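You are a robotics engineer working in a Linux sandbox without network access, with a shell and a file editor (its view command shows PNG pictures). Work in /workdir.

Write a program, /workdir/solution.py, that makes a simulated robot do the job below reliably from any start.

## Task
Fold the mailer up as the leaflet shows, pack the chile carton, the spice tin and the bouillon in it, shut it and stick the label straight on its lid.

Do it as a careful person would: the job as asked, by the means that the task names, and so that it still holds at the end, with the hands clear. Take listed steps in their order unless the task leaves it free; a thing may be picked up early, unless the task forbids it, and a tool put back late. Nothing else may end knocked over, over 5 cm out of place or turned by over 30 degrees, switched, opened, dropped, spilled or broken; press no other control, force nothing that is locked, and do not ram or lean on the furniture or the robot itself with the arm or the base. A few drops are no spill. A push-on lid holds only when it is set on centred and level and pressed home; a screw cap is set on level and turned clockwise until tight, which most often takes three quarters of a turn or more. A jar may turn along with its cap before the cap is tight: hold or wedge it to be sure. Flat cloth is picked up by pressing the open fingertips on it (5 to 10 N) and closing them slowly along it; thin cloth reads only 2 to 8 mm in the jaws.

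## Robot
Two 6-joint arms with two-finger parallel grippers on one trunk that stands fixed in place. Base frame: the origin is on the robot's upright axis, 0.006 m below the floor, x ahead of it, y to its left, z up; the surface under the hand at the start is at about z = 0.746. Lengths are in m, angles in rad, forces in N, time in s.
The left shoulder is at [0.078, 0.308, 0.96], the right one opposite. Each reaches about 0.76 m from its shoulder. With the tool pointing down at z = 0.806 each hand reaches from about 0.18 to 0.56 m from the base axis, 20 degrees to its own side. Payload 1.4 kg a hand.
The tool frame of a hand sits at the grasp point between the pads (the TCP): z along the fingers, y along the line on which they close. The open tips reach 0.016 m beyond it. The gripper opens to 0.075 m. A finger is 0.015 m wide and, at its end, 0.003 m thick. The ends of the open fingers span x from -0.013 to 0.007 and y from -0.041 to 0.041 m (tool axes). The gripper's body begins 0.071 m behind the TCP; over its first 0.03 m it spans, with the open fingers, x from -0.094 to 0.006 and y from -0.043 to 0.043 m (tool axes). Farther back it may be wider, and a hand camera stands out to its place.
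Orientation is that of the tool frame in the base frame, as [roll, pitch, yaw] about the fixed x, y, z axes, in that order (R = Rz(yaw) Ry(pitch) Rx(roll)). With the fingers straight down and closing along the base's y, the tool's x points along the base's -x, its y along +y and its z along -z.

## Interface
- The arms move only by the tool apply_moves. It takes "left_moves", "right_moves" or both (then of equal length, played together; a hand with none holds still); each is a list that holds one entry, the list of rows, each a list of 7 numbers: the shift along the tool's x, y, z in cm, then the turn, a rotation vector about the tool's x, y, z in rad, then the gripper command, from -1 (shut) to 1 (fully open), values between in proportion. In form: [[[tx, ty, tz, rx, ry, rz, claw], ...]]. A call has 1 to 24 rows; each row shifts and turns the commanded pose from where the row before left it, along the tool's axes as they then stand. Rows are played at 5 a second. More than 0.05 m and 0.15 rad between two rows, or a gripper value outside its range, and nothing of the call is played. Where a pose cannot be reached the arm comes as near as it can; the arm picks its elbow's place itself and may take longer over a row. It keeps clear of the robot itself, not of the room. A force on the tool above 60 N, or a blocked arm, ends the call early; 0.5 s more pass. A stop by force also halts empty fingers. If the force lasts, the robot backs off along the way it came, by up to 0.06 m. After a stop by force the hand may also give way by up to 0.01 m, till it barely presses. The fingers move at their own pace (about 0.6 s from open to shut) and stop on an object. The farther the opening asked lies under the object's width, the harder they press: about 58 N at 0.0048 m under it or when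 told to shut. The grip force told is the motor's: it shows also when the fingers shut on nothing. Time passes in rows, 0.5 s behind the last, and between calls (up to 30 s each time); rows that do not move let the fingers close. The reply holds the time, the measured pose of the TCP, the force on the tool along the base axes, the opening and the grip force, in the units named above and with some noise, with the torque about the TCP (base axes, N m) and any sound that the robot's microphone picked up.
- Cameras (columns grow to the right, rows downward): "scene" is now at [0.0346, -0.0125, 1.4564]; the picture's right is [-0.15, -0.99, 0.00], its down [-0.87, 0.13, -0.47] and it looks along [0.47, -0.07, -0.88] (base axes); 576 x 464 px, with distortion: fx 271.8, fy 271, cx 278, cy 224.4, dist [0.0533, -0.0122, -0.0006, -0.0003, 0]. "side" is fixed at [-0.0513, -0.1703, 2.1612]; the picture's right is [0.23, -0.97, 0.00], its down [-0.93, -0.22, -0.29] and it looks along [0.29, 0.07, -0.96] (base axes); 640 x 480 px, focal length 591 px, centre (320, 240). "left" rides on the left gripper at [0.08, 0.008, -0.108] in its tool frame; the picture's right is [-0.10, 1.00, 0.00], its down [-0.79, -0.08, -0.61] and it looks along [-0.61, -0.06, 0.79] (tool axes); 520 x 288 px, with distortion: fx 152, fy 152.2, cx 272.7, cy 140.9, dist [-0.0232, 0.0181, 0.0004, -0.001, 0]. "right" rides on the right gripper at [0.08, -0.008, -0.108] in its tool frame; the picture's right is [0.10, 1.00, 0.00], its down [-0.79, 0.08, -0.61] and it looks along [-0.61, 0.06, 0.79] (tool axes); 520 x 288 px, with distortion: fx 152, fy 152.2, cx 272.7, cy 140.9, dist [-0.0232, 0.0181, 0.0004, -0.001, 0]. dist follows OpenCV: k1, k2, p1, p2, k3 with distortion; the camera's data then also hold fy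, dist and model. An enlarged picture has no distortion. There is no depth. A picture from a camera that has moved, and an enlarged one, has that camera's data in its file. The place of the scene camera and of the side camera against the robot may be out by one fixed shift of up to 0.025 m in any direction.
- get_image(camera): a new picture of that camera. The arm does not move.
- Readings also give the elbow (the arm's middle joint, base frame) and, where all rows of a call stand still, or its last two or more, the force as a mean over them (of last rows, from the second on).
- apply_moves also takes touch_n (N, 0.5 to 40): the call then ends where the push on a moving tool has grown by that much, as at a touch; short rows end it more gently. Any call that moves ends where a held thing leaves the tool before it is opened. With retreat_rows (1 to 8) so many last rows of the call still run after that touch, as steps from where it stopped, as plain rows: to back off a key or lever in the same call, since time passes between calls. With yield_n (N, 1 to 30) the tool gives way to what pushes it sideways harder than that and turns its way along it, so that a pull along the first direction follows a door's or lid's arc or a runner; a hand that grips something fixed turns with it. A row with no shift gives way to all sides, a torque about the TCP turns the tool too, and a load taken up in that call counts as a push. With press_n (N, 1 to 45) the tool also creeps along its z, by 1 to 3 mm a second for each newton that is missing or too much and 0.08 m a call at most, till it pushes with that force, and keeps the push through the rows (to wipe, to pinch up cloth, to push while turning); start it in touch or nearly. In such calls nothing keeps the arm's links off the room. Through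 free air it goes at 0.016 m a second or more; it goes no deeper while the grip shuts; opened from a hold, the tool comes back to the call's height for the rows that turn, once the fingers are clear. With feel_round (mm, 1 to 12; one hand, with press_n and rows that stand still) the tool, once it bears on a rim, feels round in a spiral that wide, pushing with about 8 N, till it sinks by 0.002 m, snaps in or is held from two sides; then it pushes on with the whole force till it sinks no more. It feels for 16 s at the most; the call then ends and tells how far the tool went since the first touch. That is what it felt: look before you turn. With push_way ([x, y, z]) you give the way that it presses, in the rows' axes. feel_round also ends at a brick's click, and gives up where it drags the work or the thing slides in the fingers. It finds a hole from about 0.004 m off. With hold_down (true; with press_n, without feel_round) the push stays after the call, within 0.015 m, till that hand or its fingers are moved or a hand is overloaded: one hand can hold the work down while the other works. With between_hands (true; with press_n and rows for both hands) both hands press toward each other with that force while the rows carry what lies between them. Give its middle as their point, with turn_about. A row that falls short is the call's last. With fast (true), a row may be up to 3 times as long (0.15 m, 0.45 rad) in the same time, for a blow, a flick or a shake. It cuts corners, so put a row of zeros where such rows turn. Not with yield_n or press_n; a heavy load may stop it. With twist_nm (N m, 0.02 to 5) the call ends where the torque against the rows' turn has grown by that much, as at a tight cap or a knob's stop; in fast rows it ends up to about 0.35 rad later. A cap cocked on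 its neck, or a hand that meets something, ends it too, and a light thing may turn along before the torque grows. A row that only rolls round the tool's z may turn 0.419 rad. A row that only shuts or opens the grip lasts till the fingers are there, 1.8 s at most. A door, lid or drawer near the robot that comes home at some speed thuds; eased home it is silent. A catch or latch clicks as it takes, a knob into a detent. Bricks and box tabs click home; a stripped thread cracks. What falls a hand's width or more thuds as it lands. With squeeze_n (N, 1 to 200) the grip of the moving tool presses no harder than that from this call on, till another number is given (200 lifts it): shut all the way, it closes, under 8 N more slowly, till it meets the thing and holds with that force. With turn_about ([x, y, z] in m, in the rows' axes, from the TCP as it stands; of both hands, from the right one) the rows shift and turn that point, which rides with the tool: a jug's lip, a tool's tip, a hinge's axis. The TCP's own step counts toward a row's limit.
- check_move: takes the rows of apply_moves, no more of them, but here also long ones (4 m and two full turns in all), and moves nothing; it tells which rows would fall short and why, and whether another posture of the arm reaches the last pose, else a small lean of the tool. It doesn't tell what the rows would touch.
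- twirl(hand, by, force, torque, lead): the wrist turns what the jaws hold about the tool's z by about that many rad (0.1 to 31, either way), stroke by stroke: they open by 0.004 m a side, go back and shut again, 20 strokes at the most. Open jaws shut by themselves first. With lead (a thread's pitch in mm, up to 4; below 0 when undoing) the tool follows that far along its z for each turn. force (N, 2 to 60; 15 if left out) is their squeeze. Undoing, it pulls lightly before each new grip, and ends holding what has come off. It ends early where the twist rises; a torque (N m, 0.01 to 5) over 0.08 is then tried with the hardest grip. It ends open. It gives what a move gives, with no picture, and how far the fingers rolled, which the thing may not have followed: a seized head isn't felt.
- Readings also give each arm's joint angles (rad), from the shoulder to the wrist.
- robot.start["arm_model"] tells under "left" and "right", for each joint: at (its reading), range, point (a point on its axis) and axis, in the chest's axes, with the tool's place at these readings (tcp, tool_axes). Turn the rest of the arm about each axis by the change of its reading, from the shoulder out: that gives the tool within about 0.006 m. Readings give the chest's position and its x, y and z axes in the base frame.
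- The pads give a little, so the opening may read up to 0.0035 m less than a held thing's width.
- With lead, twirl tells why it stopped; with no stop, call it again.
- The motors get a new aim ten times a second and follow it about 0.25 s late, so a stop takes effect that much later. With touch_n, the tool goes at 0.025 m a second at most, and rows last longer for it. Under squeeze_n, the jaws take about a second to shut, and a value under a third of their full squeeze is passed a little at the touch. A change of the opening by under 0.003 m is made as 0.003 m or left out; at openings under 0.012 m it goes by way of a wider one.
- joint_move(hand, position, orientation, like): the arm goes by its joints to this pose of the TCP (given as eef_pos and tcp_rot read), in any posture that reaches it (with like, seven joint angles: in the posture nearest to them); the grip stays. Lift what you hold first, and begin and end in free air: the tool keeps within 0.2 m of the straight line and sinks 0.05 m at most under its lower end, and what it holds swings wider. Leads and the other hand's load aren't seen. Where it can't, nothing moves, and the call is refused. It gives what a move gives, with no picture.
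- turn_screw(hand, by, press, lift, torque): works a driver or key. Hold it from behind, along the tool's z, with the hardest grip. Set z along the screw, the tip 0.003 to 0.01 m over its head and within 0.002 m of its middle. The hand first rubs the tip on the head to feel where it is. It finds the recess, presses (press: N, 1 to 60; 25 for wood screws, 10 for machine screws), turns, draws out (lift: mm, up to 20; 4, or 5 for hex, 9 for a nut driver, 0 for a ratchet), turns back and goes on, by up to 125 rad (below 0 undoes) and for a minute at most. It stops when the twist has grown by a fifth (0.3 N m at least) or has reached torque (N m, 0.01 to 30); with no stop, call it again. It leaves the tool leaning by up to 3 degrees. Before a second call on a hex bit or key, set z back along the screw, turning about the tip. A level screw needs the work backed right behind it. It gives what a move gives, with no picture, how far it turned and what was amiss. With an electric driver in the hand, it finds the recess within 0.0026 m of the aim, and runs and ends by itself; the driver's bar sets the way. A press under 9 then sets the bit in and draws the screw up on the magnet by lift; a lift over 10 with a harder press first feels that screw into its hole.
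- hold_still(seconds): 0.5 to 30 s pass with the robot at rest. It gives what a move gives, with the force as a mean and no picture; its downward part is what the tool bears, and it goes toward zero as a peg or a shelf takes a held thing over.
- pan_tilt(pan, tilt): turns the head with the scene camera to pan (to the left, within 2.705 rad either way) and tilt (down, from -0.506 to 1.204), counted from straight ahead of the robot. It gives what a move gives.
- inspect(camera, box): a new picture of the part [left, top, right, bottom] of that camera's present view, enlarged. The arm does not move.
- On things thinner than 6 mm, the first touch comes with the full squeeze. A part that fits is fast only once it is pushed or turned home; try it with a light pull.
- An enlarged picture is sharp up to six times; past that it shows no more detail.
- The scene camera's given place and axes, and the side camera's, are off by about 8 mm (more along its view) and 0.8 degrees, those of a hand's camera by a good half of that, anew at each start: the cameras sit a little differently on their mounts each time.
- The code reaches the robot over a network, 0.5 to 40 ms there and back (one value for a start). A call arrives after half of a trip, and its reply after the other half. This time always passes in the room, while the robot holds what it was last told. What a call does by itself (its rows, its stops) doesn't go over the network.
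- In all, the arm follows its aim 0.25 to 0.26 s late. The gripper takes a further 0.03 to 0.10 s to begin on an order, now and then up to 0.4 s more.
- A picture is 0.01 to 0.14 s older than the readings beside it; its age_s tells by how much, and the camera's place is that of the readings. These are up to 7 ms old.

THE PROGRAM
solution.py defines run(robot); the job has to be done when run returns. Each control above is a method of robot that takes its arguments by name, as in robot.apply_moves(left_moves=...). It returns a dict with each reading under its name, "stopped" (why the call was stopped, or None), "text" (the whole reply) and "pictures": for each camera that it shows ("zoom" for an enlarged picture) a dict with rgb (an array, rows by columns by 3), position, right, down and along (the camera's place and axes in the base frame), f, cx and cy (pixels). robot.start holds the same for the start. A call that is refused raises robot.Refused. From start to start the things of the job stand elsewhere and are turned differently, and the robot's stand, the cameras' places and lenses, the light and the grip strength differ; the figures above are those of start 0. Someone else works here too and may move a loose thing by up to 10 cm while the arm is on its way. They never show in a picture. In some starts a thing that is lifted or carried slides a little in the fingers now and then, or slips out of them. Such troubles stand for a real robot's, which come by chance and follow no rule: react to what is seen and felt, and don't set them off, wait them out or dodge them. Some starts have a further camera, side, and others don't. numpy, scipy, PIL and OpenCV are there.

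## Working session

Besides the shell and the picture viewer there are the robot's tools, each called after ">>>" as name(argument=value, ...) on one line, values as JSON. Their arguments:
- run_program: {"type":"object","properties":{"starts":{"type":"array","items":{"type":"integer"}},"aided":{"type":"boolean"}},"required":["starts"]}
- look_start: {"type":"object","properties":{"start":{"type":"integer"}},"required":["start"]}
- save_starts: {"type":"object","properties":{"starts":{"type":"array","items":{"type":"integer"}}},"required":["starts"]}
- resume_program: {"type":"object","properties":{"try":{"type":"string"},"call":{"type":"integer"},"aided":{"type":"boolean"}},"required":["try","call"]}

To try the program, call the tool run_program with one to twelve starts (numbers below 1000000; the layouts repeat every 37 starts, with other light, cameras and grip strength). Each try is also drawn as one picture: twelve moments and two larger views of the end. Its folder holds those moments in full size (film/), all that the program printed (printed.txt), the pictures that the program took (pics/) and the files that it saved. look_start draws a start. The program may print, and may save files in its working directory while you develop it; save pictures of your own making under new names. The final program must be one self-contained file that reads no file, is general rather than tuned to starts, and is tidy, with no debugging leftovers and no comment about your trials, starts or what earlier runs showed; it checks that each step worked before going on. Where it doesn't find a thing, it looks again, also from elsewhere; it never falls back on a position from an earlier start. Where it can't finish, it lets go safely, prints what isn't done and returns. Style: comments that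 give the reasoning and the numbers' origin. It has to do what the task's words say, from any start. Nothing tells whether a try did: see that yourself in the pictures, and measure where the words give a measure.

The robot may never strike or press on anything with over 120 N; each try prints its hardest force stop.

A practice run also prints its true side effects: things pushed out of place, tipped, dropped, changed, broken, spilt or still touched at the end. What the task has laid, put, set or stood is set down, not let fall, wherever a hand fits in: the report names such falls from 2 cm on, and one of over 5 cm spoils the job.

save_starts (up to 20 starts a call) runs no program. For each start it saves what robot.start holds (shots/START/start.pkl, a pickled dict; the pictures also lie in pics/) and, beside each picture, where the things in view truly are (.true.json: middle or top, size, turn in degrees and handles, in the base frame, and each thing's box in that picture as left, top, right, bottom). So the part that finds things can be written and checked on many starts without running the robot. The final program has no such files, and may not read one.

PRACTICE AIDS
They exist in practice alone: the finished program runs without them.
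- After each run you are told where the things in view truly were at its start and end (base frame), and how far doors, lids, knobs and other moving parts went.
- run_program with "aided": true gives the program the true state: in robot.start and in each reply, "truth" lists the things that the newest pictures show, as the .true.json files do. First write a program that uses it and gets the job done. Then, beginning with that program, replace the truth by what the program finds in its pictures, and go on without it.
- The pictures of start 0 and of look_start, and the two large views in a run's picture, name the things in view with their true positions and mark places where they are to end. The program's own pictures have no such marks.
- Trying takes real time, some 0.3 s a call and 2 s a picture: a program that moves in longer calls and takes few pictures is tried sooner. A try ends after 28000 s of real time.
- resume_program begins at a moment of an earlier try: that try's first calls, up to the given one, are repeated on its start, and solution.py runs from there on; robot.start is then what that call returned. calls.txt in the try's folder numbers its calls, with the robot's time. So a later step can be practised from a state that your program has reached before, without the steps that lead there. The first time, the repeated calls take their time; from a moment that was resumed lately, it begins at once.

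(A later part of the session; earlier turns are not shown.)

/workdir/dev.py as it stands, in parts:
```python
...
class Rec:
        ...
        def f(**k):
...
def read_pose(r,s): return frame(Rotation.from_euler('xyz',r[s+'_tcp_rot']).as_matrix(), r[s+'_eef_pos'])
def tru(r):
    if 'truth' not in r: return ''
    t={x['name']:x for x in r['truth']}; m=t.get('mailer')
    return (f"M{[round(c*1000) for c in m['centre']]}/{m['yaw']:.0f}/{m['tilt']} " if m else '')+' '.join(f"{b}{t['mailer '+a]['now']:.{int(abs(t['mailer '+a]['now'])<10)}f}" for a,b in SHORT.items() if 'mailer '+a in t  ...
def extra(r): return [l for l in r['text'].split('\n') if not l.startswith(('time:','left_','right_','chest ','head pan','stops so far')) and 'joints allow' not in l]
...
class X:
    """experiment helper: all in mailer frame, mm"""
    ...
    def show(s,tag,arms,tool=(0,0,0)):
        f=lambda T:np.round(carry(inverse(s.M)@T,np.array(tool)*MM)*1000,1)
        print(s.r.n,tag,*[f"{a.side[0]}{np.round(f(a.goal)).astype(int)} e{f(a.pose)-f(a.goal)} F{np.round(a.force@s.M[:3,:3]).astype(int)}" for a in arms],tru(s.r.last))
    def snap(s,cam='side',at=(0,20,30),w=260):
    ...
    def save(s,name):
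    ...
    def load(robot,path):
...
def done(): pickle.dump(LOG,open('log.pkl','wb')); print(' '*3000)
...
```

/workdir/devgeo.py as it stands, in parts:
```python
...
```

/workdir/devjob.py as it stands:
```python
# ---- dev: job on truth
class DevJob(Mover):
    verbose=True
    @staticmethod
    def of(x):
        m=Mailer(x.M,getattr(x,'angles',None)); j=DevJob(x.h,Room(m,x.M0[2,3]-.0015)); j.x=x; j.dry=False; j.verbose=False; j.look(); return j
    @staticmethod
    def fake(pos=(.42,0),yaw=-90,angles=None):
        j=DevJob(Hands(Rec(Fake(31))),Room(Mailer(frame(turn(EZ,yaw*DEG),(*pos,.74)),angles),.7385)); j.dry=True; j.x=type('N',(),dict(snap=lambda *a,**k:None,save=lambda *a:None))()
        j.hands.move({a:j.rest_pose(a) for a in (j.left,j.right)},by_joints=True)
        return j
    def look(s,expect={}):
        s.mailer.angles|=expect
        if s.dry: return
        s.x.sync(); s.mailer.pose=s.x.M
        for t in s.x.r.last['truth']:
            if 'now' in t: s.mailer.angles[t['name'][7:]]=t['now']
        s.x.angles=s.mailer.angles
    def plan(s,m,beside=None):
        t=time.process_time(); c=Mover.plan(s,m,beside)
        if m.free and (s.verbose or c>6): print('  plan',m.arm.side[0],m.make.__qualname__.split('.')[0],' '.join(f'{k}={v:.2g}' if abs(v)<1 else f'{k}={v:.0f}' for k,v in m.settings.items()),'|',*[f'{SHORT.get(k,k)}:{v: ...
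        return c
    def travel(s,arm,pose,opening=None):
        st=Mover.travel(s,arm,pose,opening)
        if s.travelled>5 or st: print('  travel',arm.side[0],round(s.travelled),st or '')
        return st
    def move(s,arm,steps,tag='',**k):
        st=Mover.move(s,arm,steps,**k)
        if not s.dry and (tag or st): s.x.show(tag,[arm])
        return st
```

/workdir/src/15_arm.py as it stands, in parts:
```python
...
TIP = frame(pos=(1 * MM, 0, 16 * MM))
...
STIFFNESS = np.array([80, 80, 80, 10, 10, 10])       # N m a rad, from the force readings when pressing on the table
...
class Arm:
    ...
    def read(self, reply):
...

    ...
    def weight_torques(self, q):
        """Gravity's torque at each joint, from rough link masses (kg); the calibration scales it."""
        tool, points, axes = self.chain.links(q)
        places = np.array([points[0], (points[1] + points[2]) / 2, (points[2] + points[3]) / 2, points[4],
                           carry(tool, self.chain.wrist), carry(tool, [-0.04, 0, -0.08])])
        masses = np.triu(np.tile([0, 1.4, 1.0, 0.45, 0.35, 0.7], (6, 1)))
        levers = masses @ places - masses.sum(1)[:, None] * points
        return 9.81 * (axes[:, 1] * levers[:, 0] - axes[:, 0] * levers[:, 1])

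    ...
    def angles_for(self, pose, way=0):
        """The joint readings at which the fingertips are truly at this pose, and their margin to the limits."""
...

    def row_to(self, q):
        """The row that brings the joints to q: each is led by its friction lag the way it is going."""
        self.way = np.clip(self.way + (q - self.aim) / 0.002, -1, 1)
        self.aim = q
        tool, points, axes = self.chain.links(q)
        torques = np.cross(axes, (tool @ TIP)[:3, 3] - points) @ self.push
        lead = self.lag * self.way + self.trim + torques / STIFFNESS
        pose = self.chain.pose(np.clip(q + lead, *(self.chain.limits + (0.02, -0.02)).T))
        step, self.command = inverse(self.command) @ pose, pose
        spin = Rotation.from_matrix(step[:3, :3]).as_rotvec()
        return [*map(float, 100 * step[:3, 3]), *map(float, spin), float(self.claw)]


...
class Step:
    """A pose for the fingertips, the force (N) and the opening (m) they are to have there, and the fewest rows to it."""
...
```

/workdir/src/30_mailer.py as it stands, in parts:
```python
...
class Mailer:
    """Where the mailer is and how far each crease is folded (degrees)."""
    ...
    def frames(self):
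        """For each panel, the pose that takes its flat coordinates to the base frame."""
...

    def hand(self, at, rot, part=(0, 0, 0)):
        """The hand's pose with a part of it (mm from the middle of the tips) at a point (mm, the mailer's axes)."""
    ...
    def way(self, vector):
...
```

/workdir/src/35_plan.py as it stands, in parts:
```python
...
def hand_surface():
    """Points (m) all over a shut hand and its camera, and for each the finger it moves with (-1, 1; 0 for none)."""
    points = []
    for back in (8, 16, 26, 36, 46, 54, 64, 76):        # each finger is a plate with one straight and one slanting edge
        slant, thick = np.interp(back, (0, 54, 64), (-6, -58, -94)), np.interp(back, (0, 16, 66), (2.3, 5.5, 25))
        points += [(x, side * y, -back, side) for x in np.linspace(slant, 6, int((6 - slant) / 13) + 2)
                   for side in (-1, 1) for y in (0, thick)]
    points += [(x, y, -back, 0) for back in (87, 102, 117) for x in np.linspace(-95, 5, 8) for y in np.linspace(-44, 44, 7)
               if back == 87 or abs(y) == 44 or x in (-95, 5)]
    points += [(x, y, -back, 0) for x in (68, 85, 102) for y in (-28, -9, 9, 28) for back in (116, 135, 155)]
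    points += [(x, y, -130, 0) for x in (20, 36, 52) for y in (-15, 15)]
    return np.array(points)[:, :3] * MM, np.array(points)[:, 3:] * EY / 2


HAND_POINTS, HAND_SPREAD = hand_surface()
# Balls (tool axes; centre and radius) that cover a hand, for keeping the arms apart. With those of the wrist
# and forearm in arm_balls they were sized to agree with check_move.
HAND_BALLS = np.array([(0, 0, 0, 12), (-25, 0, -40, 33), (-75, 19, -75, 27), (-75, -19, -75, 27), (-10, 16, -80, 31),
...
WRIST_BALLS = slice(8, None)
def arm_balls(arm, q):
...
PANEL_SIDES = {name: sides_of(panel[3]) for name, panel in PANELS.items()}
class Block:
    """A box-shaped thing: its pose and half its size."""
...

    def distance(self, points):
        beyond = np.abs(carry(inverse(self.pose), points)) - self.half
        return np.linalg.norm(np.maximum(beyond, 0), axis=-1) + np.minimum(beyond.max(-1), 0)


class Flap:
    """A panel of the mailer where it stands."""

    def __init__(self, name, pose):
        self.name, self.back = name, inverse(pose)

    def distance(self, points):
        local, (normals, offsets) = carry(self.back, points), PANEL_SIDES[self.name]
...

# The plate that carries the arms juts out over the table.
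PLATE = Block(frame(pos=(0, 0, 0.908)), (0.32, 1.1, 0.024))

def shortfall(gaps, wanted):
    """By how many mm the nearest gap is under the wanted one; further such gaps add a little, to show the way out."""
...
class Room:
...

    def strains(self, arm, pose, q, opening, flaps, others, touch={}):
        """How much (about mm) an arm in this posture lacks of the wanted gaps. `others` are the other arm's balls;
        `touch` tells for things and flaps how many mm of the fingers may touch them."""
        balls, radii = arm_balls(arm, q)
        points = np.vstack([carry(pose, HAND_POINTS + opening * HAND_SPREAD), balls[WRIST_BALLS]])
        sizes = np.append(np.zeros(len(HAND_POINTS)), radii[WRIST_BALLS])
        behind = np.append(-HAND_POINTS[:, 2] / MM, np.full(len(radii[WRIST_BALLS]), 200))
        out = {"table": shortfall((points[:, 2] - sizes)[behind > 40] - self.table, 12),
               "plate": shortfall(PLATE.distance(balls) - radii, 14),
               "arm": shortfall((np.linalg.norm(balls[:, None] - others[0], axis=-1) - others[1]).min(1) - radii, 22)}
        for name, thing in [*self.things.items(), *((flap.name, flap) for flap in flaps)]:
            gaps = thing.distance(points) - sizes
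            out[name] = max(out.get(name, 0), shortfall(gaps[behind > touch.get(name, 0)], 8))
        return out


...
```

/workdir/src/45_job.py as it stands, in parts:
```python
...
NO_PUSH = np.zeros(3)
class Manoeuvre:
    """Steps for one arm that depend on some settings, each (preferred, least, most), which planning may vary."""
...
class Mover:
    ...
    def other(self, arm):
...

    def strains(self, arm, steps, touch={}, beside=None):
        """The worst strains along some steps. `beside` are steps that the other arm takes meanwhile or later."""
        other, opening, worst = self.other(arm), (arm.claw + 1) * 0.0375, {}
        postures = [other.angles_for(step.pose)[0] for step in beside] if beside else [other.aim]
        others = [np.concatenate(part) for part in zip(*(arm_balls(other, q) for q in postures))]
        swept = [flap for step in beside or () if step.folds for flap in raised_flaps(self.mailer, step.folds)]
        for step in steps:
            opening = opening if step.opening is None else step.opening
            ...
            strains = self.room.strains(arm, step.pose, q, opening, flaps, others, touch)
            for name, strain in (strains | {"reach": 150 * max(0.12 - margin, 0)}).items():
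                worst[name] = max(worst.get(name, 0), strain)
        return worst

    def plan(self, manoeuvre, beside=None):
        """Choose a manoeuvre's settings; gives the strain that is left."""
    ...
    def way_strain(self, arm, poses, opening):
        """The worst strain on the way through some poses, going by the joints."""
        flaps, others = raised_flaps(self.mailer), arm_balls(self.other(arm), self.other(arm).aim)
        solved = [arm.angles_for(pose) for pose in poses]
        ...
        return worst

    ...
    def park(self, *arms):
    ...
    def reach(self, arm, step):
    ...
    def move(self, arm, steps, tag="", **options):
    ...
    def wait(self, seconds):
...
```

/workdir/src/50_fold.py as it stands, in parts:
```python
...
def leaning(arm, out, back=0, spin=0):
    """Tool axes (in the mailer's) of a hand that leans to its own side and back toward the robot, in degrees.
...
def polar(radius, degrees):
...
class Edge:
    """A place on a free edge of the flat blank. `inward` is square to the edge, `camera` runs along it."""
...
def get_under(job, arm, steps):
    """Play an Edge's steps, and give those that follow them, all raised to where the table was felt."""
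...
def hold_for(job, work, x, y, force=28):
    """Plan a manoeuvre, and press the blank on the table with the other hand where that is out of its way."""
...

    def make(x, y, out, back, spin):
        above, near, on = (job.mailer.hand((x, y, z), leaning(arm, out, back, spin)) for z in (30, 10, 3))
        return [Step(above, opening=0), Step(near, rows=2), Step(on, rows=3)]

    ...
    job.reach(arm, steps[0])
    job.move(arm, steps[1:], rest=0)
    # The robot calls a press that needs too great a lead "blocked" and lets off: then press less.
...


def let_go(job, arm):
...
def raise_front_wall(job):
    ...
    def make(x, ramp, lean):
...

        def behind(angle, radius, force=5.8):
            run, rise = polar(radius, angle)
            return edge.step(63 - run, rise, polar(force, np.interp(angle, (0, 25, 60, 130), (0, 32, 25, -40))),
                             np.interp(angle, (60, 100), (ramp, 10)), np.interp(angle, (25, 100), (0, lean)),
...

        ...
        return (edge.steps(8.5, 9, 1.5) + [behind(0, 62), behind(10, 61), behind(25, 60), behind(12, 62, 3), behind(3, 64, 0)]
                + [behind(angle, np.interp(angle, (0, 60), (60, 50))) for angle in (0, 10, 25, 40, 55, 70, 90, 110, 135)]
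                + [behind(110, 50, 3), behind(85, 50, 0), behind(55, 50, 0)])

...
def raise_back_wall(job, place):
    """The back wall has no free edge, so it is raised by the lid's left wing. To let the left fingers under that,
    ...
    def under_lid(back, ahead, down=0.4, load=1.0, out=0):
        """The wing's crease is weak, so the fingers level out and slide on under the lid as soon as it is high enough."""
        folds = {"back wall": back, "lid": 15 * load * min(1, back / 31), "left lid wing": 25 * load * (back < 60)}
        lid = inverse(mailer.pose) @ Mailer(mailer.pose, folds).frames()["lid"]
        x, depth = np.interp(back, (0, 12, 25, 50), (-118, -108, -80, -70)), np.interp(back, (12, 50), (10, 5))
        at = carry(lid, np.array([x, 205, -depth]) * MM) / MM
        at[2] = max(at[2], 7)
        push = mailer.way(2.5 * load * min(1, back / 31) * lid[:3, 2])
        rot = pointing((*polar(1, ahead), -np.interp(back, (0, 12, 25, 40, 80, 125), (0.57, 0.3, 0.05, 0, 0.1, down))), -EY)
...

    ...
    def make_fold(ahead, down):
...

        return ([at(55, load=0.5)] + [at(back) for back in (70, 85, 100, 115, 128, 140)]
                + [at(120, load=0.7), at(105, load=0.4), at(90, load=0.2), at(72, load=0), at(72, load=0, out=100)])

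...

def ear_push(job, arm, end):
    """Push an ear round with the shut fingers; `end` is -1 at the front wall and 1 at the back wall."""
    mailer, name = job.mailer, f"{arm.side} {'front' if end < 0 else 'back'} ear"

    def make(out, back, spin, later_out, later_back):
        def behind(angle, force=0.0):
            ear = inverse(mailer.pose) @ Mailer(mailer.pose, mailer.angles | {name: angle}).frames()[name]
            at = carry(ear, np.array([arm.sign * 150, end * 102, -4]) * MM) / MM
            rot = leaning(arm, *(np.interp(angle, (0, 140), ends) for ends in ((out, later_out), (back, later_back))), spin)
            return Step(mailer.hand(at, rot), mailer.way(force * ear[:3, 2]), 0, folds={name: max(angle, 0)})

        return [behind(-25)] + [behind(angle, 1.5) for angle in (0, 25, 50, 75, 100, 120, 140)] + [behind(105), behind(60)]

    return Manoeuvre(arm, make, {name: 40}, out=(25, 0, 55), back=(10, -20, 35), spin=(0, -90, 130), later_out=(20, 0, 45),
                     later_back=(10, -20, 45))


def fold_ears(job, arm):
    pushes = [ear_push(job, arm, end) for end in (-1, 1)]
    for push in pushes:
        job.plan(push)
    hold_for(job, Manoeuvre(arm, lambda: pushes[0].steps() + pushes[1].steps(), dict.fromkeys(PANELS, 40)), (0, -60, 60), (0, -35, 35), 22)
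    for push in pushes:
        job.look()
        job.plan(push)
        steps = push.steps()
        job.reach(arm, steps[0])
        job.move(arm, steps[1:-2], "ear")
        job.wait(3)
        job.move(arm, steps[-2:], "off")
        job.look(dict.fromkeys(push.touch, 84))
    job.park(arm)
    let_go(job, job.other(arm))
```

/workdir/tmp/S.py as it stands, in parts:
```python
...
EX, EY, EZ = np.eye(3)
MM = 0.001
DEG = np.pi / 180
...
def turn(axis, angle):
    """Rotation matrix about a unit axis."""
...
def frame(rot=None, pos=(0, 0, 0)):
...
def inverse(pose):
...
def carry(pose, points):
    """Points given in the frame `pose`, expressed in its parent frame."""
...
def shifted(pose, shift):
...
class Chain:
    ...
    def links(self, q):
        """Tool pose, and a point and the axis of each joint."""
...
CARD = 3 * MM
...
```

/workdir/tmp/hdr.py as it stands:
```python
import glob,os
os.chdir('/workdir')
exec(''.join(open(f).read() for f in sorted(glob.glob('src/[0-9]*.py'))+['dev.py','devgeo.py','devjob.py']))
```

```bash
cd /workdir && python3 - <<'E'
s=open('src/35_plan.py').read()
s=s.replace('''# The plate that carries the arms juts out over the table.
PLATE = Block(frame(pos=(0, 0, 0.908)), (0.32, 1.1, 0.024))''','''# The plate that carries the arms juts out over the table. The hands also stay out from under it.
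PLATE = Block(frame(pos=(0, 0, 0.82)), (0.32, 1.1, 0.2))''')
s=s.replace('''            gaps = thing.distance(points) - sizes
            out[name] = max(out.get(name, 0), shortfall(gaps[behind > touch.get(name, 0)], 8))''','''            gaps, beyond = thing.distance(points) - sizes, behind - touch.get(name, -50)
            out[name] = max(out.get(name, 0), shortfall(gaps[beyond > 0], np.minimum(beyond[beyond > 0] / 7, 8)))''')
open('src/35_plan.py','w').write(s)
s=open('src/50_fold.py').read()
s=s.replace("70, 90, 110, 135)]\n                + [behind(110, 50, 3), behind(85, 50, 0), behind(55, 50, 0)])","70, 90, 110, 128, 143)]\n                + [behind(115, 50, 3), behind(90, 50, 0), behind(55, 50, 0)])")
s=s.replace("np.interp(angle, (0, 25, 60, 130), (0, 32, 25, -40))","np.interp(angle, (0, 25, 60, 150), (0, 32, 25, -60))")
s=s.replace('''        at = carry(lid, np.array([x, 205, -depth]) * MM) / MM''','''        y = np.interp(back, (70, 125), (205, 135))      # at last by its crease, or it would bend down on the front wall
        at = carry(lid, np.array([x, y, -depth]) * MM) / MM''')
s=s.replace('''push = mailer.way(2.5 * load * min(1, back / 31) * lid[:3, 2])''','''push = mailer.way(350 / (y - 66.5) * load * min(1, back / 31) * lid[:3, 2])''')
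s=s.replace('''"lid": 15 * load * min(1, back / 31), "left''','''"lid": load * np.interp(back, (0, 31, 70, 125), (0, 10, 10, 4)), "left''')
s=s.replace("(70, 85, 100, 115, 128, 140)]","(70, 85, 100, 115, 130, 147)]")
a=s.index('def ear_push'); 
s=s[:a]+'''def ear_push(job, arm, end):
    """Push an ear round with the shut fingers; `end` is -1 at the front wall and 1 at the back wall.
    The push is low and far out: higher up it would tip the wall, till the ear's corner locked on the card below."""
    mailer, name = job.mailer, f"{arm.side} {'front' if end < 0 else 'back'} ear"

    def make(out, back, spin, last_out, last_back, last_spin):
        def behind(angle, force=0.0, up=0):
            ear = inverse(mailer.pose) @ Mailer(mailer.pose, mailer.angles | {name: angle}).frames()[name]
            at = carry(ear, np.array([arm.sign * 151, end * 88, -6]) * MM) / MM
            share = np.clip(angle / 145, 0, 1)
            rot = leaning(arm, *np.dot((1 - share, share), [(out, back, spin), (last_out, last_back, last_spin)]))
            return Step(mailer.hand(at + up * EZ, rot), mailer.way(force * ear[:3, 2]), 0, folds={name: max(angle, now)})

        now = mailer.angles[name]
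        return ([behind(now - 25, up=55), behind(now - 25)] + [behind(angle, 1.8) for angle in np.linspace(now, 145, 7)]
                + [behind(110), behind(70), behind(70, up=55)])

    leans = {"out": (20, 0, 55), "back": (10, -25, 35), "spin": (0, -90, 130)}
    return Manoeuvre(arm, make, {f"{arm.side} front ear": 60, f"{arm.side} back ear": 60, name: 20}, **leans,
                     **{"last_" + key: value for key, value in leans.items()})


def fold_ear(job, push):
    job.look()
    job.plan(push)
    steps = push.steps()
    job.reach(push.arm, steps[0])
    job.move(push.arm, steps[1:-3], "ear")
    job.wait(3)
    job.move(push.arm, steps[-3:], "off")
    job.look(dict.fromkeys(steps[0].folds, 84))


def side_folds(arm, outer, rolled):
    return {arm.side + " outer wall": outer, arm.side + " wall top": rolled / 2, arm.side + " inner wall": rolled / 2}


def on_inner_wall(outer, rolled, along):
    """Where (mm out and up) a point on the inner wall's back is, so far from its crease, and the wall's heading."""
    heading = outer + rolled
    return (103.3, 0) + np.sum([polar(63, outer), polar(6.9, outer + rolled / 2), polar(along, heading),
                                polar(2.5, heading - 90)], axis=0), heading


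def side_lift(job, arm):
    """Raise a side's outer wall, with the inner wall as its handle."""
    mailer = job.mailer

    def make(y, lean):
        edge = Edge(mailer, (arm.sign * 234.7, y), -arm.sign * EX, -EY)

        def under(outer, load=1.0, up=0):
            rolled = 0.8 * load * min(outer, 36)
            (x, z), heading = on_inner_wall(outer, rolled, 45)
            return edge.step(234.7 - x, max(z - np.interp(heading, (10, 45), (12, 0)), 3) + up,
                             polar(2.2 * load * min(outer / 31, 1), 90 - heading), np.clip(105 - heading, 10, 45),
                             np.interp(outer, (0, 60), (0, lean)), 1, side_folds(arm, max(outer, up), rolled))

        return (edge.steps(5, 22, 0.7) + [edge.step(2, 2, (1, 0), 25)] + [under(outer) for outer in (4, 12, 25, 40, 58, 75, 90)]
                + [under(72, 0.6), under(54, 0.2), under(54, 0.2, 45)])

    return Manoeuvre(arm, make, {arm.side + " inner wall": 60}, y=(0, -10, 10), lean=(5, 0, 30))


def raise_side(job, lift):
    job.look()
    job.plan(lift)
    steps = get_under(job, lift.arm, lift.steps())
    job.move(lift.arm, steps[:2], "in", rest=0)
    job.move(lift.arm, steps[2:-3], "up")
    job.wait(2)
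    job.move(lift.arm, steps[-3:], "off")
    job.look(side_folds(lift.arm, 54, 8))


def side_roll(job, arm):
    """Roll an inner wall over the ears with the inner finger; the outer one comes down behind the outer wall."""
    mailer = job.mailer

    def make(y, back):
        def over(outer, rolled, load=1.0, off=0):
            (x, z), heading = on_inner_wall(outer, rolled, 44)
            x, z = np.add((x, z), polar(off, heading - 90))
            opening = np.interp(heading, (100, 170), (30, 110 - x))
            # At last the outer finger takes the sideways part of the push.
            sideways, upward = polar(load * np.interp(rolled, (0, 62, 180), (0, 4.8, 5.8)), heading + 90)
            push = mailer.way((arm.sign * min(sideways, 0), 0, upward))
            rot = leaning(arm, np.interp(heading, (100, 180), (30, 0)), back)
            pose = mailer.hand((arm.sign * x, y, z), rot, (0, np.sign(rot[0, 1]) * -arm.sign * opening / 2, 0))
            return Step(pose, push, opening * MM, 2, side_folds(arm, outer, rolled))

        outer, top, inner = (mailer.angles[name] for name in side_folds(arm, 0, 0))
        rolled = top + inner
        steps = ([over(outer, rolled, 0, 20), over(outer, rolled, 0, 3), over((outer + 90) / 2, rolled + 15, 0.7)]
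                 + [over(90, angle) for angle in np.linspace(rolled + 30, 172, 10)])
        home = mailer.hand((arm.sign * 100, y, 16), leaning(arm, 0, back))
        return steps + [Step(home, NO_PUSH, 0, 3, steps[-1].folds), Step(home, opening=0.03, rows=3, folds=steps[-1].folds),
                        Step(shifted(home, 0.07 * EZ), folds=steps[-1].folds)]

    touch = dict.fromkeys([*side_folds(arm, 0, 0), arm.side + " front ear", arm.side + " back ear"], 80)
    return Manoeuvre(arm, make, touch, y=(-5, -30, 10), back=(15, 0, 30))


def roll_side(job, roll):
    job.look()
    job.plan(roll)
    steps = roll.steps()
    job.reach(roll.arm, steps[0])
    for step in steps[1:-3]:
        job.move(roll.arm, [step], "roll", rest=0)
    job.move(roll.arm, steps[-3:-2], "shut", rest=6, squeeze_n=60)
    job.x.snap(roll.arm.side)
    job.wait(3)
    job.move(roll.arm, steps[-2:], "off")
    job.look(side_folds(roll.arm, 90, 180))


def together(*manoeuvres):
    """Several manoeuvres of one arm as one, for the other arm to keep clear of."""
    return Manoeuvre(manoeuvres[0].arm, lambda: [step for part in manoeuvres for step in part.steps()])


def fold_sides(job, stages=range(4)):
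    left, right = job.left, job.right
    for stage in stages:
        arm = (right, left)[stage % 2]
        tasks = ([(fold_ear, ear_push(job, arm, end)) for end in (-1, 1) if stage < 2]
                 + [(raise_side, side_lift(job, arm))] * (stage in (1, 2)) + [(roll_side, side_roll(job, arm))] * (stage > 1))
        before = dict(job.mailer.angles)
        for _, manoeuvre in tasks:
            job.plan(manoeuvre)
            job.mailer.angles |= manoeuvre.steps()[-1].folds
        job.mailer.angles |= before
        hold_for(job, together(*(manoeuvre for _, manoeuvre in tasks)), (0, -60, 60), (0, -35, 35), 20)
        for task, manoeuvre in tasks:
            task(job, manoeuvre)
        job.park(arm)
        let_go(job, job.other(arm))
        job.x.snap(); job.x.save(f"side{stage}")


'''
open('src/50_fold.py','w').write(s)
E
cat > tmp/t.py <<'E'
exec(open('/workdir/tmp/hdr.py').read())
j=DevJob.fake((.38,-.01),-90,{'front wall':84,'back wall':84,'lid':4,'left lid wing':11})
fold_sides(j)
E
time python3 tmp/t.py | head -40
```

```text
  plan r ear_push out=41 back=4 spin=44 last_out=34 last_back=10 last_spin=0 | (4s)
  plan r ear_push out=33 back=5 spin=21 last_out=35 last_back=20 last_spin=-58 | (8s)
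  plan l hold_for x=0 y=0 out=30 back=27 spin=0 | (1s)
  plan r ear_push out=41 back=4 spin=44 last_out=34 last_back=10 last_spin=0 | (2s)
  plan r ear_push out=33 back=5 spin=21 last_out=35 last_back=20 last_spin=-58 | (2s)
  plan l ear_push out=26 back=7 spin=38 last_out=38 last_back=22 last_spin=11 | (4s)
  plan l ear_push out=30 back=10 spin=0 last_out=48 last_back=34 last_spin=-44 | Lfe:3 (3s)
  plan l side_lift y=-3 lean=17 | (2s)
  plan r hold_for x=0 y=0 out=30 back=27 spin=0 | (2s)
  plan l ear_push out=26 back=7 spin=38 last_out=38 last_back=22 last_spin=11 | (2s)
  plan l ear_push out=30 back=10 spin=0 last_out=48 last_back=22 last_spin=-44 | (2s)
  plan l side_lift y=-3 lean=17 | (1s)
  plan r side_lift y=-3 lean=17 | (2s)
  plan r side_roll y=-5 back=21 | (0s)
  plan l hold_for x=0 y=0 out=30 back=27 spin=0 | (5s)
  plan r side_lift y=-3 lean=17 | (1s)
  plan r side_roll y=-5 back=21 | (0s)
  plan l side_roll y=-9 back=21 | (1s)
  plan r hold_for x=0 y=0 out=30 back=27 spin=0 | (1s)
  plan l side_roll y=-9 back=21 | (0s)
real	1m14.940s
user	1m13.877s
sys	0m0.110s
```

```bash
cd /workdir && sed -i 's/side_folds(arm, max(outer, up), rolled)/side_folds(arm, outer, rolled)/' src/50_fold.py && sed -i "s/abs(t\['mailer '+a\]\['now'\])>.7)/abs(t['mailer '+a]['now'])>.7 and changed(b,t['mailer '+a]['now']))/; s/^def tru(r):/SEEN={}\ndef changed(k,v):\n    if isinstance(v,str) and SEEN.get(k)==v or not isinstance(v,str) and abs(SEEN.get(k,0)-v)<1.25: return False\n    SEEN[k]=v; return True\ndef tru(r):/" dev.py && python3 - <<'E'
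s=open('dev.py').read()
s=s.replace("""    return (f"M{[round(c*1000) for c in m['centre']]}/{m['yaw']:.0f}/{m['tilt']} " if m else '')+""","""    M=f"M{[round(c*1000) for c in m['centre']]}/{m['yaw']:.0f}/{m['tilt']} " if m else ''
    return (M if changed('M',M) else '')+""").replace("abs(t['mailer '+a]['now'])>.7 and changed","changed")
s=s.replace("e{f(a.pose)-f(a.goal)}","e{np.round(f(a.pose)-f(a.goal)).astype(int)}")
open('dev.py','w').write(s)
E
cat > exp/f1.py <<'E'
def run(robot):
    x=X.load(robot,'012_start31/cal'); j=DevJob.of(x)
    x.snap(at=(0,60,30),w=150)
    raise_front_wall(j); x.save('front')
    if not j.mailer.angles['front wall']>50: return done()
    raise_back_wall(j,frame(turn(EZ,-86*DEG),(.38,0.02,x.M[2,3]))); x.snap(); x.save('back')
    if not j.mailer.angles['back wall']>50: return done()
    fold_sides(j)
    done()
E
./mk exp/f1.py
```

```text
(no output)
```

>>> resume_program(try="012_start31", call=76, aided=true)

```text
start 31: the program ran to its end; ended at 529 s after 143 calls; force stops 0; side effects: none; picture: runs/037_start31/film.png
truly, at the start (base frame, m): mailer middle [0.431, -0.006, 0.738], turned -78.0 degrees; chile carton middle [0.421, 0.431, 0.745], turned -58.0 degrees; mailer inside top [0.435, -0.005, 0.739], turned -78.0 degrees; spice tin middle [0.374, 0.313, 0.745], turned -20.0 degrees; bouillon middle [0.228, -0.37, 0.744], turned -90.0 degrees; label middle [0.389, -0.405, 0.811], turned -94.0 degrees; mailer right front ear middle [0.362, -0.152, 0.738], turned to -0.0 degrees (shut 90.0, open 0.0); mailer right outer wall middle [0.458, -0.138, 0.738], turned to 0.0 degrees (shut 90.0, open 0.0); mailer right wall top middle [0.465, -0.172, 0.738], turned to 0.0 degrees (shut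 90.0, open 0.0); mailer right inner wall middle [0.472, -0.206, 0.738], turned to 0.0 degrees (shut 90.0, open 0.0); mailer front wall middle [0.335, -0.025, 0.738], turned to 0.0 degrees (shut 90.0, open 0.0); mailer left front ear middle [0.31, 0.102, 0.738], turned to -0.0 degrees (shut 90.0, open 0.0); mailer left wall top middle [0.397, 0.161, 0.738], turned to 0.0 degrees (shut 90.0, open 0.0); mailer left inner wall middle [0.39, 0.194, 0.738], turned to 0.0 degrees (shut 90.0, open 0.0); mailer left outer wall middle [0.404, 0.126, 0.738], turned to 0.0 degrees (shut 90.0, open 0.0); mailer right back ear middle [0.552, -0.114, 0.738], turned to 0.0 degrees (shut 90.0, open 0.0)
truly, at the end (base frame, m): mailer middle [0.379, 0.002, 0.738], turned -89.0 degrees; chile carton middle [0.421, 0.431, 0.745], turned -58.0 degrees; mailer inside top [0.383, 0.002, 0.739], turned -89.0 degrees; spice tin middle [0.37, 0.303, 0.745], turned -15.0 degrees; bouillon middle [0.228, -0.37, 0.744], turned -90.0 degrees; label middle [0.389, -0.405, 0.811], turned -94.0 degrees; label feeder middle [0.422, -0.408, 0.774], turned -94.0 degrees; mailer left inner wall middle [0.376, 0.201, 0.759], turned to 1.2 degrees (shut 90.0, open 0.0); mailer right inner wall middle [0.381, -0.201, 0.747], turned to -0.9 degrees (shut 90.0, open 0.0); mailer left wall top middle [0.376, 0.172, 0.74], turned to 31.4 degrees (shut 90.0, open 0.0); mailer left front ear middle [0.303, 0.131, 0.768], turned to 10.0 degrees (shut 90.0, open 0.0); mailer right front ear middle [0.307, -0.128, 0.768], turned to 11.2 degrees (shut 90.0, open 0.0); mailer left lid wing middle [0.487, 0.119, 0.86], turned to 10.2 degrees (shut 90.0, open 0.0); mailer right wall top middle [0.381, -0.167, 0.739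], turned to 14.0 degrees (shut 90.0, open 0.0); mailer left outer wall middle [0.377, 0.137, 0.738], turned to 0.4 degrees (shut 90.0, open 0.0); mailer left back ear middle [0.427, 0.106, 0.777], turned to 84.5 degrees (shut 90.0, open 0.0)
truly, parts that move: mailer right front ear turns from 90 (shut) to 0 (open) degrees: -0 at the start, -18.5 to 27.4 on the way, 11.2 at the end; mailer right outer wall turns from 90 (shut) to 0 (open) degrees: 0 at the start, -9.8 to 5.5 on the way, 0 at the end; mailer right wall top turns from 90 (shut) to 0 (open) degrees: 0 at the start, 0 to 14 on the way, 14 at the end; mailer right inner wall turns from 90 (shut) to 0 (open) degrees: 0 at the start, -3.1 to 5.5 on the way, -0.9 at the end; mailer front wall turns from 90 (shut) to 0 (open) degrees: 0 at the start, 0 to 143.2 on the way, 66 at the end; mailer left front ear turns from 90 (shut) to 0 (open) degrees: -0 at the start, -18.5 to 22.2 on the way, 10 at the end; mailer left wall top turns from 90 (shut) to 0 (open) degrees: 0 at the start, 0 to 31.4 on the way, 31.4 at the end; mailer left inner wall turns from 90 (shut) to 0 (open) degrees: 0 at the start, -0.4 to 6.9 on the way, 1.2 at the end
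```

```bash
cd /workdir && W=150 ./last 4 | head -100
```

```text
runs/037_start31
80 hold l[ 0 10 3] e[ -8 -11 -16] F[ 4 1 26] M[431, -6, 738]/-78/0 
82 land r[ 61 -113 2] e[-2 3 2] F[ 1 -11 4] 
83 lift r[ 59 -110 13] e[ 1 0 -4] F[ 2 -8 -4] F4.5
84 under r[ 61 -113 2] e[-2 2 2] F[ 0 -9 5] F1.2
85 first r[ 61 -105 32] e[-2 -3 -6] F[ 0 -6 -5] F20
87 over r[ 61 -10 34] e[1 0 4] F[ 2 -8 10] F142 Lfe-15 Rfe-15
89 off r[ 61 -79 48] e[ 0 -2 -2] F[-1 2 -1] F81 Lfe-5.7 Rfe-5.7
CHECKPOINT front 92
94 at r[ 30 -73 40] e[-1 -2 -4] F[0 0 1] 
96 tipped r[ 4 -125 71] e[ 2 1 -2] F[-1 3 -1] M[381, 2, 774]/-88/11 F78 Ro2.3 Rt1.3
99 in l[-104 176 7] e[ 4 -2 3] F[ 0 3 -1] 
102 down r[ -8 -130 84] e[-1 4 2] F[ 0 0 -1] M[380, 1, 746]/-90/4 F83 B1.8 Lw2.7
105 hold r[0 0 3] e[ 9 -4 -12] F[ 2 0 21] M[381, 0, 738]/-91/0 B6.9 lid2.9 Lw9.8 Ro0.8
106 up l[-70 106 133] e[-2 -5 -1] F[-1 5 -2] M[382, 0, 738]/-91/0 B76 lid8.9 Lw12
107 down l[-75 180 80] e[0 0 0] F[ 0 -2 2] B45 lid2.8 Lw14
 plan l raise_back_wall ahead=-5 down=0.78 | reach:13 (5s)
112 hold r[138 0 3] e[ 4 -7 -8] F[ 4 -4 33] M[377, 1, 741]/-90/2 B41
 plan l raise_back_wall ahead=-7 down=0.85 | reach:12 (4s)
114 over l[-70 11 41] e[ 1 -12 5] F[0 3 5] M[377, 1, 738]/-90/0 lid10 Lbe-14 Lw10 Rbe-14
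118 off l[-170 107 128] e[ 1 -1 0] F[ 2 -3 1] B81 Lbe-2.6 Rbe-2.6
CHECKPOINT back 122
 !! 125 apply_moves left hand out of reach, approached as far as the arm can: row 4 (row 4: the arm would meet the robot's body; short by 0.021 m and 
126 hold l[-6 -9 -3] e[3 7 7] F[-5 -1 8] lid1.3
127 hold l[0 0 3] e[-5 -6 -4] F[ 1 0 11] 
129 ear r[ 62 -35 26] e[ 53 -33 -11] F[22 -5 21] M[378, 1, 742]/-89/2 F111 Lo2.2 Rfe27 Ro-9.3 Rt7.3
131 off r[123 -24 82] e[0 1 2] F[ 0 0 -1] M[378, 2, 738]/-89/0 F83 Lo0.7 Rfe11 Ro0.5 Rt1.2
134 ear r[62 37 27] e[-5 7 4] F[ 2 -2 1] B71 Rbe151
136 off r[123 25 84] e[0 0 1] F[ 0 0 -1] Rbe87
CHECKPOINT side0 140
143 hold r[0 0 3] e[ 9 -7 -7] F[ 5 -2 27] 
145 ear l[-62 -35 26] e[-63 -35 5] F[-27 -4 32] F99 Lfe22 Lo-1.4 Lt1.9
147 off l[-123 -24 82] e[0 2 4] F[ 0 0 -1] F83 Lfe7.9 Lo-0.0
149 ear l[-62 41 32] e[2 4 3] F[-2 -2 1] B68 Lbe148
151 off l[-123 30 90] e[0 1 0] F[ 0 0 -1] Lbe84
153 land l[-218 0 2] e[-1 -1 1] F[-6 0 6] 
154 lift l[-217 -1 25] e[4 0 1] F[-4 0 -2] F80 Lo3.3 Lt7.5 Li6.9
155 under l[-218 0 1] e[ 0 -2 2] F[-6 -1 7] Lo0.7 Lt1.3 Li1.3
156 in l[-206 0 14] e[-12 -2 -2] F[-4 -1 4] 
157 up l[-65 0 112] e[ 8 -1 -1] F[-2 -3 0] F66 Lfe9.9
159 off l[-157 0 150] e[1 0 4] F[ 0 0 -1] Li-0.4
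CHECKPOINT side1 163
166 hold l[0 0 3] e[-2 -7 -7] F[ 0 0 21] Lt24
168 land r[218 0 2] e[ 1 -2 2] F[ 7 -1 7] 
169 lift r[216 -2 26] e[-4 0 0] F[ 5 0 -1] Ro5.5 Rt6.0 Ri5.5
170 under r[218 0 2] e[-1 -2 2] F[ 5 -1 6] Ro0.7 Rt1.3 Ri1.3
171 in r[206 0 16] e[11 -1 -3] F[ 3 -4 4] 
172 up r[ 65 0 114] e[-8 -1 -4] F[ 1 -3 0] 
174 off r[157 0 152] e[0 1 3] F[ 0 0 -1] Ri-0.5
 plan r side_roll y=-5 back=8 | table:19 (6s)
176 roll r[230 -5 -10] e[-21 -2 21] F[-1 1 6] Rt2.6 Ri-2.8
177 roll r[187 -5 81] e[-5 2 2] F[ 1 0 -1] Rt14 Ri-0.9
178 roll r[ 93 -5 102] e[-11 -4 -3] F[ 0 -2 0] 
179 roll r[86 -5 95] e[-7 -3 -7] F[ 2 -3 0] 
180 roll r[83 -5 86] e[ -5 -4 -11] F[ 1 -3 0] 
181 roll r[83 -5 77] e[ 0 -4 -14] F[ 2 -3 0] 
182 roll r[82 -5 66] e[ 6 -4 -15] F[ 2 -3 0] 
183 roll r[83 -5 54] e[ 4 -4 -12] F[0 0 2] 
184 roll r[85 -5 42] e[ 4 -5 -12] F[-1 0 1] 
185 roll r[89 -5 33] e[ 3 -4 -10] F[-1 1 0] 
186 roll r[93 -5 25] e[ 2 -3 -7] F[0 0 1] 
187 roll r[99 -5 20] e[ 1 -4 -6] F[-1 2 1] 
188 shut r[100 -5 16] e[-1 -3 -2] F[-1 -1 5] Rbe91
191 off r[100 -5 86] e[-1 -1 -1] F[ 0 0 -1] Rbe87
CHECKPOINT side2 195
198 hold r[0 0 3] e[ 8 -6 -5] F[ 4 -2 27] 
200 roll l[-229 -5 6] e[-15 -4 1] F[-7 -1 5] 
201 roll l[-171 -5 87] e[4 6 5] F[ 0 0 -2] Lt31 Li1.2
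202 roll l[-85 -5 93] e[ 8 -5 -5] F[-2 -2 0] 
203 roll l[-83 -5 85] e[ 1 -9 -11] F[-2 -2 2] 
204 roll l[-83 -5 77] e[ -5 -12 -12] F[-1 -1 1] 
205 roll l[-82 -5 68] e[-11 -13 -13] F[-3 -3 0] 
206 roll l[-82 -5 57] e[-11 -12 -13] F[0 0 2] 
207 roll l[-84 -5 47] e[-10 -12 -11] F[1 1 2] M[379, 2, 738]/-89/0 
208 roll l[-86 -5 38] e[ -8 -10 -10] F[ 0 -1 2] 
209 roll l[-90 -5 30] e[-5 -9 -8] F[ 1 -1 1] 
210 roll l[-94 -5 24] e[-4 -8 -6] F[ 0 -1 1] 
211 roll l[-99 -5 20] e[-2 -5 -5] F[1 1 1] 
212 shut l[-100 -5 16] e[ 0 -2 -2] F[0 0 1] 
215 off l[-100 -5 86] e[ 0 -2 2] F[ 0 0 -1] 
CHECKPOINT side3 219
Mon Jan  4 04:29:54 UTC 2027
```

```bash
cd /workdir && python3 - <<'E'
s=open('src/35_plan.py').read()
s=s.replace('''    def distance(self, points):
        local, (normals, offsets) = carry(self.back, points), PANEL_SIDES[self.name]
        return np.hypot(np.maximum((local[:, :2] @ normals.T - offsets).max(1), 0), local[:, 2]) - CARD / 2
''','''    def distance(self, points):
        """The points start with a hand's. Card is thin, so a finger that has points on both sides counts as through."""
        local, (normals, offsets) = carry(self.back, points), PANEL_SIDES[self.name]
        beside, above = (local[:, :2] @ normals.T - offsets).max(1), local[:, 2]
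        gaps = np.hypot(np.maximum(beside, 0), above)
        for finger in FINGERS:
            facing = finger[beside[finger] < 0]
            if len(facing) and above[facing].min() < 0 < above[facing].max():
                through = facing[above[facing] * (above[facing].max() + above[facing].min()) <= 0]
                gaps[through] = -np.minimum(gaps[through], -beside[through])
        return gaps - CARD / 2
''')
s=s.replace('''HAND_POINTS, HAND_SPREAD = hand_surface()
''','''HAND_POINTS, HAND_SPREAD = hand_surface()
FINGERS = [np.flatnonzero(side * HAND_SPREAD[:, 1] > 0) for side in (-1, 1)]
''').replace("for back in (8, 16,","for back in (1, 8, 16,")
s=s.replace('''        """How much (about mm) an arm in this posture lacks of the wanted gaps. `others` are the other arm's balls;''','''        """How much (about mm) a hand's pose and its arm's posture lack of the wanted gaps. `others` are the other arm's balls;''')
s=s.replace('''        points = np.vstack([carry(pose, HAND_POINTS + opening * HAND_SPREAD), balls[WRIST_BALLS]])''','''        points = np.vstack([carry(pose, HAND_POINTS + opening * HAND_SPREAD), balls[WRIST_BALLS]])''')
open('src/35_plan.py','w').write(s)
s=open('src/15_arm.py').read()
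s=s.replace('''    def row_to(self, q):''','''    def lead_for(self, q, push):
        """How far each joint's command has to lead for the fingertips to exert a force."""
        tool, points, axes = self.chain.links(q)
        return np.cross(axes, (tool @ TIP)[:3, 3] - points) @ push / STIFFNESS

    def row_to(self, q):''').replace('''        tool, points, axes = self.chain.links(q)
        torques = np.cross(axes, (tool @ TIP)[:3, 3] - points) @ self.push
        lead = self.lag * self.way + self.trim + torques / STIFFNESS
''','''        lead = self.lag * self.way + self.trim + self.lead_for(q, self.push)
''')
open('src/15_arm.py','w').write(s)
s=open('src/45_job.py').read()
s=s.replace('''        postures = [other.angles_for(step.pose)[0] for step in beside] if beside else [other.aim]
        others = [np.concatenate(part) for part in zip(*(arm_balls(other, q) for q in postures))]
''','''        others = self.balls_of(other, beside)
''').replace('''            for name, strain in (strains | {"reach": 150 * max(0.12 - margin, 0)}).items():
''','''            if step.push is not None and np.linalg.norm(step.push) > 5:
                # The robot checks its commanded posture, which under a firm push is well off the true one.
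                strains |= self.room.body_strains(*arm_balls(arm, q + arm.lead_for(q, step.push)), others, "pushing ")
            for name, strain in (strains | {"reach": 150 * max(0.12 - margin, 0)}).items():
''').replace('''    def strains(self, arm, steps''','''    def balls_of(self, arm, steps=None):
        """The balls that cover an arm along some steps, or else as it stands and as it is commanded."""
        postures = [arm.angles_for(step.pose)[0] for step in steps or ()] or [arm.aim, arm.aim + arm.lead_for(arm.aim, arm.push)]
        return [np.concatenate(part) for part in zip(*(arm_balls(arm, q) for q in postures))]

    def strains(self, arm, steps''').replace("arm_balls(self.other(arm), self.other(arm).aim)","self.balls_of(self.other(arm))")
open('src/45_job.py','w').write(s)
s=open('src/35_plan.py').read()
s=s.replace('''        out = {"table": shortfall((points[:, 2] - sizes)[behind > 40] - self.table, 12),
               "plate": shortfall(PLATE.distance(balls) - radii, 14),
               "arm": shortfall((np.linalg.norm(balls[:, None] - others[0], axis=-1) - others[1]).min(1) - radii, 22)}
''','''        out = self.body_strains(balls, radii, others)
        out["table"] = shortfall((points[:, 2] - sizes)[behind > 40] - self.table, 12)
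''').replace('''    def strains(self, arm, pose''','''    @staticmethod
    def body_strains(balls, radii, others, kind=""):
        apart = (np.linalg.norm(balls[:, None] - others[0], axis=-1) - others[1]).min(1) - radii
        return {kind + "plate": shortfall(PLATE.distance(balls) - radii, 17), kind + "arm": shortfall(apart, 22)}

    def strains(self, arm, pose''')
open('src/35_plan.py','w').write(s)
s=open('src/50_fold.py').read()
s=s.replace("Step(near, rows=2), Step(on, rows=3)]","Step(near, rows=2), Step(on, rows=3), Step(on, -force * EZ)]").replace("job.move(arm, steps[1:], rest=0)","job.move(arm, steps[1:-1], rest=0)")
s=s.replace("edge.step(2, 2, (1, 0), 25)] + [under(outer) for outer in (4, 12,","edge.step(3, 5, (2, 1), 25)] + [under(outer) for outer in (12,")
open('src/50_fold.py','w').write(s)
s=open('devjob.py').read()
s=s.replace("""            if 'now' in t: s.mailer.angles[t['name'][7:]]=t['now']
""","""            if 'now' in t: s.mailer.angles[t['name'][7:]]=t['now']
            if t['name'] in SIZES_: s.room.things[t['name']]=Block(frame(turn(EZ,t['yaw']*DEG),t['centre']),t['size'])
""").replace("class DevJob","SIZES_=('chile carton','spice tin','bouillon','label feeder')\nclass DevJob")
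open('devjob.py','w').write(s)
E
python3 -c "
import json,glob
for t in json.load(open(glob.glob('shots/31/pics/*side.true.json')[0])):
    if 'mailer ' not in t['name']: print(t)
"; time python3 tmp/t.py | head -9
```

```text
  plan r ear_push out=34 back=10 spin=55 last_out=34 last_back=10 last_spin=0 | (4s)
  plan r ear_push out=36 back=-4 spin=-22 last_out=43 last_back=22 last_spin=-44 | (4s)
  plan l hold_for x=12 y=-2 out=29 back=27 spin=44 | F:1 (5s)
  plan r ear_push out=34 back=10 spin=55 last_out=34 last_back=10 last_spin=0 | (2s)
  plan r ear_push out=36 back=-4 spin=-22 last_out=35 last_back=28 last_spin=-44 | (3s)
  plan l ear_push out=26 back=12 spin=50 last_out=32 last_back=14 last_spin=-11 | (6s)
  plan l ear_push out=50 back=13 spin=44 last_out=39 last_back=35 last_spin=50 | Lw:2 (5s)
  plan l side_lift y=-3 lean=17 | (2s)
  plan r hold_for x=-30 y=14 out=24 back=27 spin=-44 | Rbe:1 (10s)Traceback (most recent call last):
  File "<string>", line 4, in <module>
    if 'mailer ' not in t['name']: print(t)
                        ~^^^^^^^^
TypeError: string indices must be integers, not 'str'

real	1m45.924s
user	1m43.702s
sys	0m0.113s
```

```bash
cd /workdir && sed -i 's/back ear": 60, name: 20}/back ear": 60, name: 3}/' src/50_fold.py && python3 -c "
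import json,glob
d=json.load(open(glob.glob('shots/31/pics/*side.true.json')[0])); print(d.keys())
for t in [v for v in d.values() if isinstance(v,list)][0]:
    if 'mailer ' not in t['name']: print(t)
"; cat > tmp/p.py <<'E'
exec(open('/workdir/tmp/hdr.py').read())
j=DevJob.fake((.38,-.01),-90,{'front wall':84,'back wall':84,'lid':4,'left lid wing':11})
import cProfile,pstats
cProfile.run('j.plan(ear_push(j,j.right,-1)); j.plan(ear_push(j,j.right,1))','tmp/prof'); pstats.Stats('tmp/prof').sort_stats('cumtime').print_stats(24)
E
python3 tmp/p.py | cut -c1-130 | grep -v '^$' | head -34
```

```text
dict_keys(['time_s', 'things'])
{'name': 'mailer', 'centre': [0.431, -0.006, 0.738], 'size': [0.206, 0.133, 0.003], 'yaw': -78.0, 'tilt': 0, 'foot_top_z': [0.736, 0.739], 'box': [321, 227, 409, 314]}
{'name': 'chile carton', 'centre': [0.421, 0.431, 0.745], 'size': [0.095, 0.052, 0.018], 'yaw': -58.0, 'tilt': 0, 'foot_top_z': [0.736, 0.754], 'box': [513, 204, 559, 247]}
{'name': 'spice tin', 'centre': [0.374, 0.313, 0.745], 'size': [0.075, 0.048, 0.017], 'yaw': -20.0, 'tilt': 0, 'foot_top_z': [0.736, 0.753], 'box': [471, 200, 495, 234]}
{'name': 'bouillon', 'centre': [0.228, -0.37, 0.744], 'size': [0.07, 0.046, 0.016], 'yaw': -90.0, 'tilt': 0, 'foot_top_z': [0.736, 0.752], 'box': [174, 209, 207, 235]}
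{'name': 'label', 'centre': [0.389, -0.405, 0.811], 'size': [0.07, 0.1, 0.0], 'yaw': -94.0, 'tilt': 0, 'foot_top_z': [0.811, 0.812], 'box': [166, 267, 202, 315]}
  plan r ear_push out=50 back=10 spin=110 last_out=46 last_back=2 last_spin=77 | Rfe:1 (6s)
  plan r ear_push out=35 back=-12 spin=-6 last_out=35 last_back=28 last_spin=-44 | Rbe:2 (6s)
Mon Jan  4 04:32:29 2027    tmp/prof
         7147210 function calls (7147208 primitive calls) in 12.172 seconds
   Ordered by: cumulative time
   List reduced from 161 to 24 due to restriction <24>
   ncalls  tottime  percall  cumtime  percall filename:lineno(function)
        1    0.000    0.000   12.172   12.172 {built-in method builtins.exec}
        1    0.000    0.000   12.172   12.172 <string>:1(<module>)
        2    0.000    0.000   12.172    6.086 <string>:1325(plan)
        2    0.000    0.000   12.083    6.042 <string>:773(plan)
      280    0.006    0.000   12.070    0.043 <string>:775(cost)
        2    0.000    0.000   11.993    5.997 <string>:695(search)
        2    0.003    0.001   11.993    5.996 <string>:704(descend)
      278    0.004    0.000   11.985    0.043 <string>:701(total)
      282    0.058    0.000   10.602    0.038 <string>:756(strains)
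     3384    0.061    0.000    5.542    0.002 <string>:195(angles_for)
   373932    2.638    0.000    3.768    0.000 <string>:23(turn)
     3384    0.438    0.000    3.208    0.001 <string>:680(strains)
    10152    0.386    0.000    2.907    0.000 <string>:181(true_pose)
    24534    1.069    0.000    2.797    0.000 <string>:89(links)
     6768    0.418    0.000    1.921    0.000 <string>:562(frames)
    10152    0.161    0.000    1.694    0.000 <string>:172(weight_torques)
     3384    0.101    0.000    1.614    0.000 <string>:653(raised_flaps)
    33840    0.650    0.000    1.552    0.000 <string>:640(distance)
      282    0.005    0.000    1.549    0.005 <string>:1035(make)
     3384    0.066    0.000    1.536    0.000 <string>:1036(behind)
    13536    0.517    0.000    1.319    0.000 <string>:102(solve)
    10152    0.015    0.000    1.152    0.000 <string>:99(pose)
   260246    0.925    0.000    0.925    0.000 {method 'reduce' of 'numpy.ufunc' objects}
```

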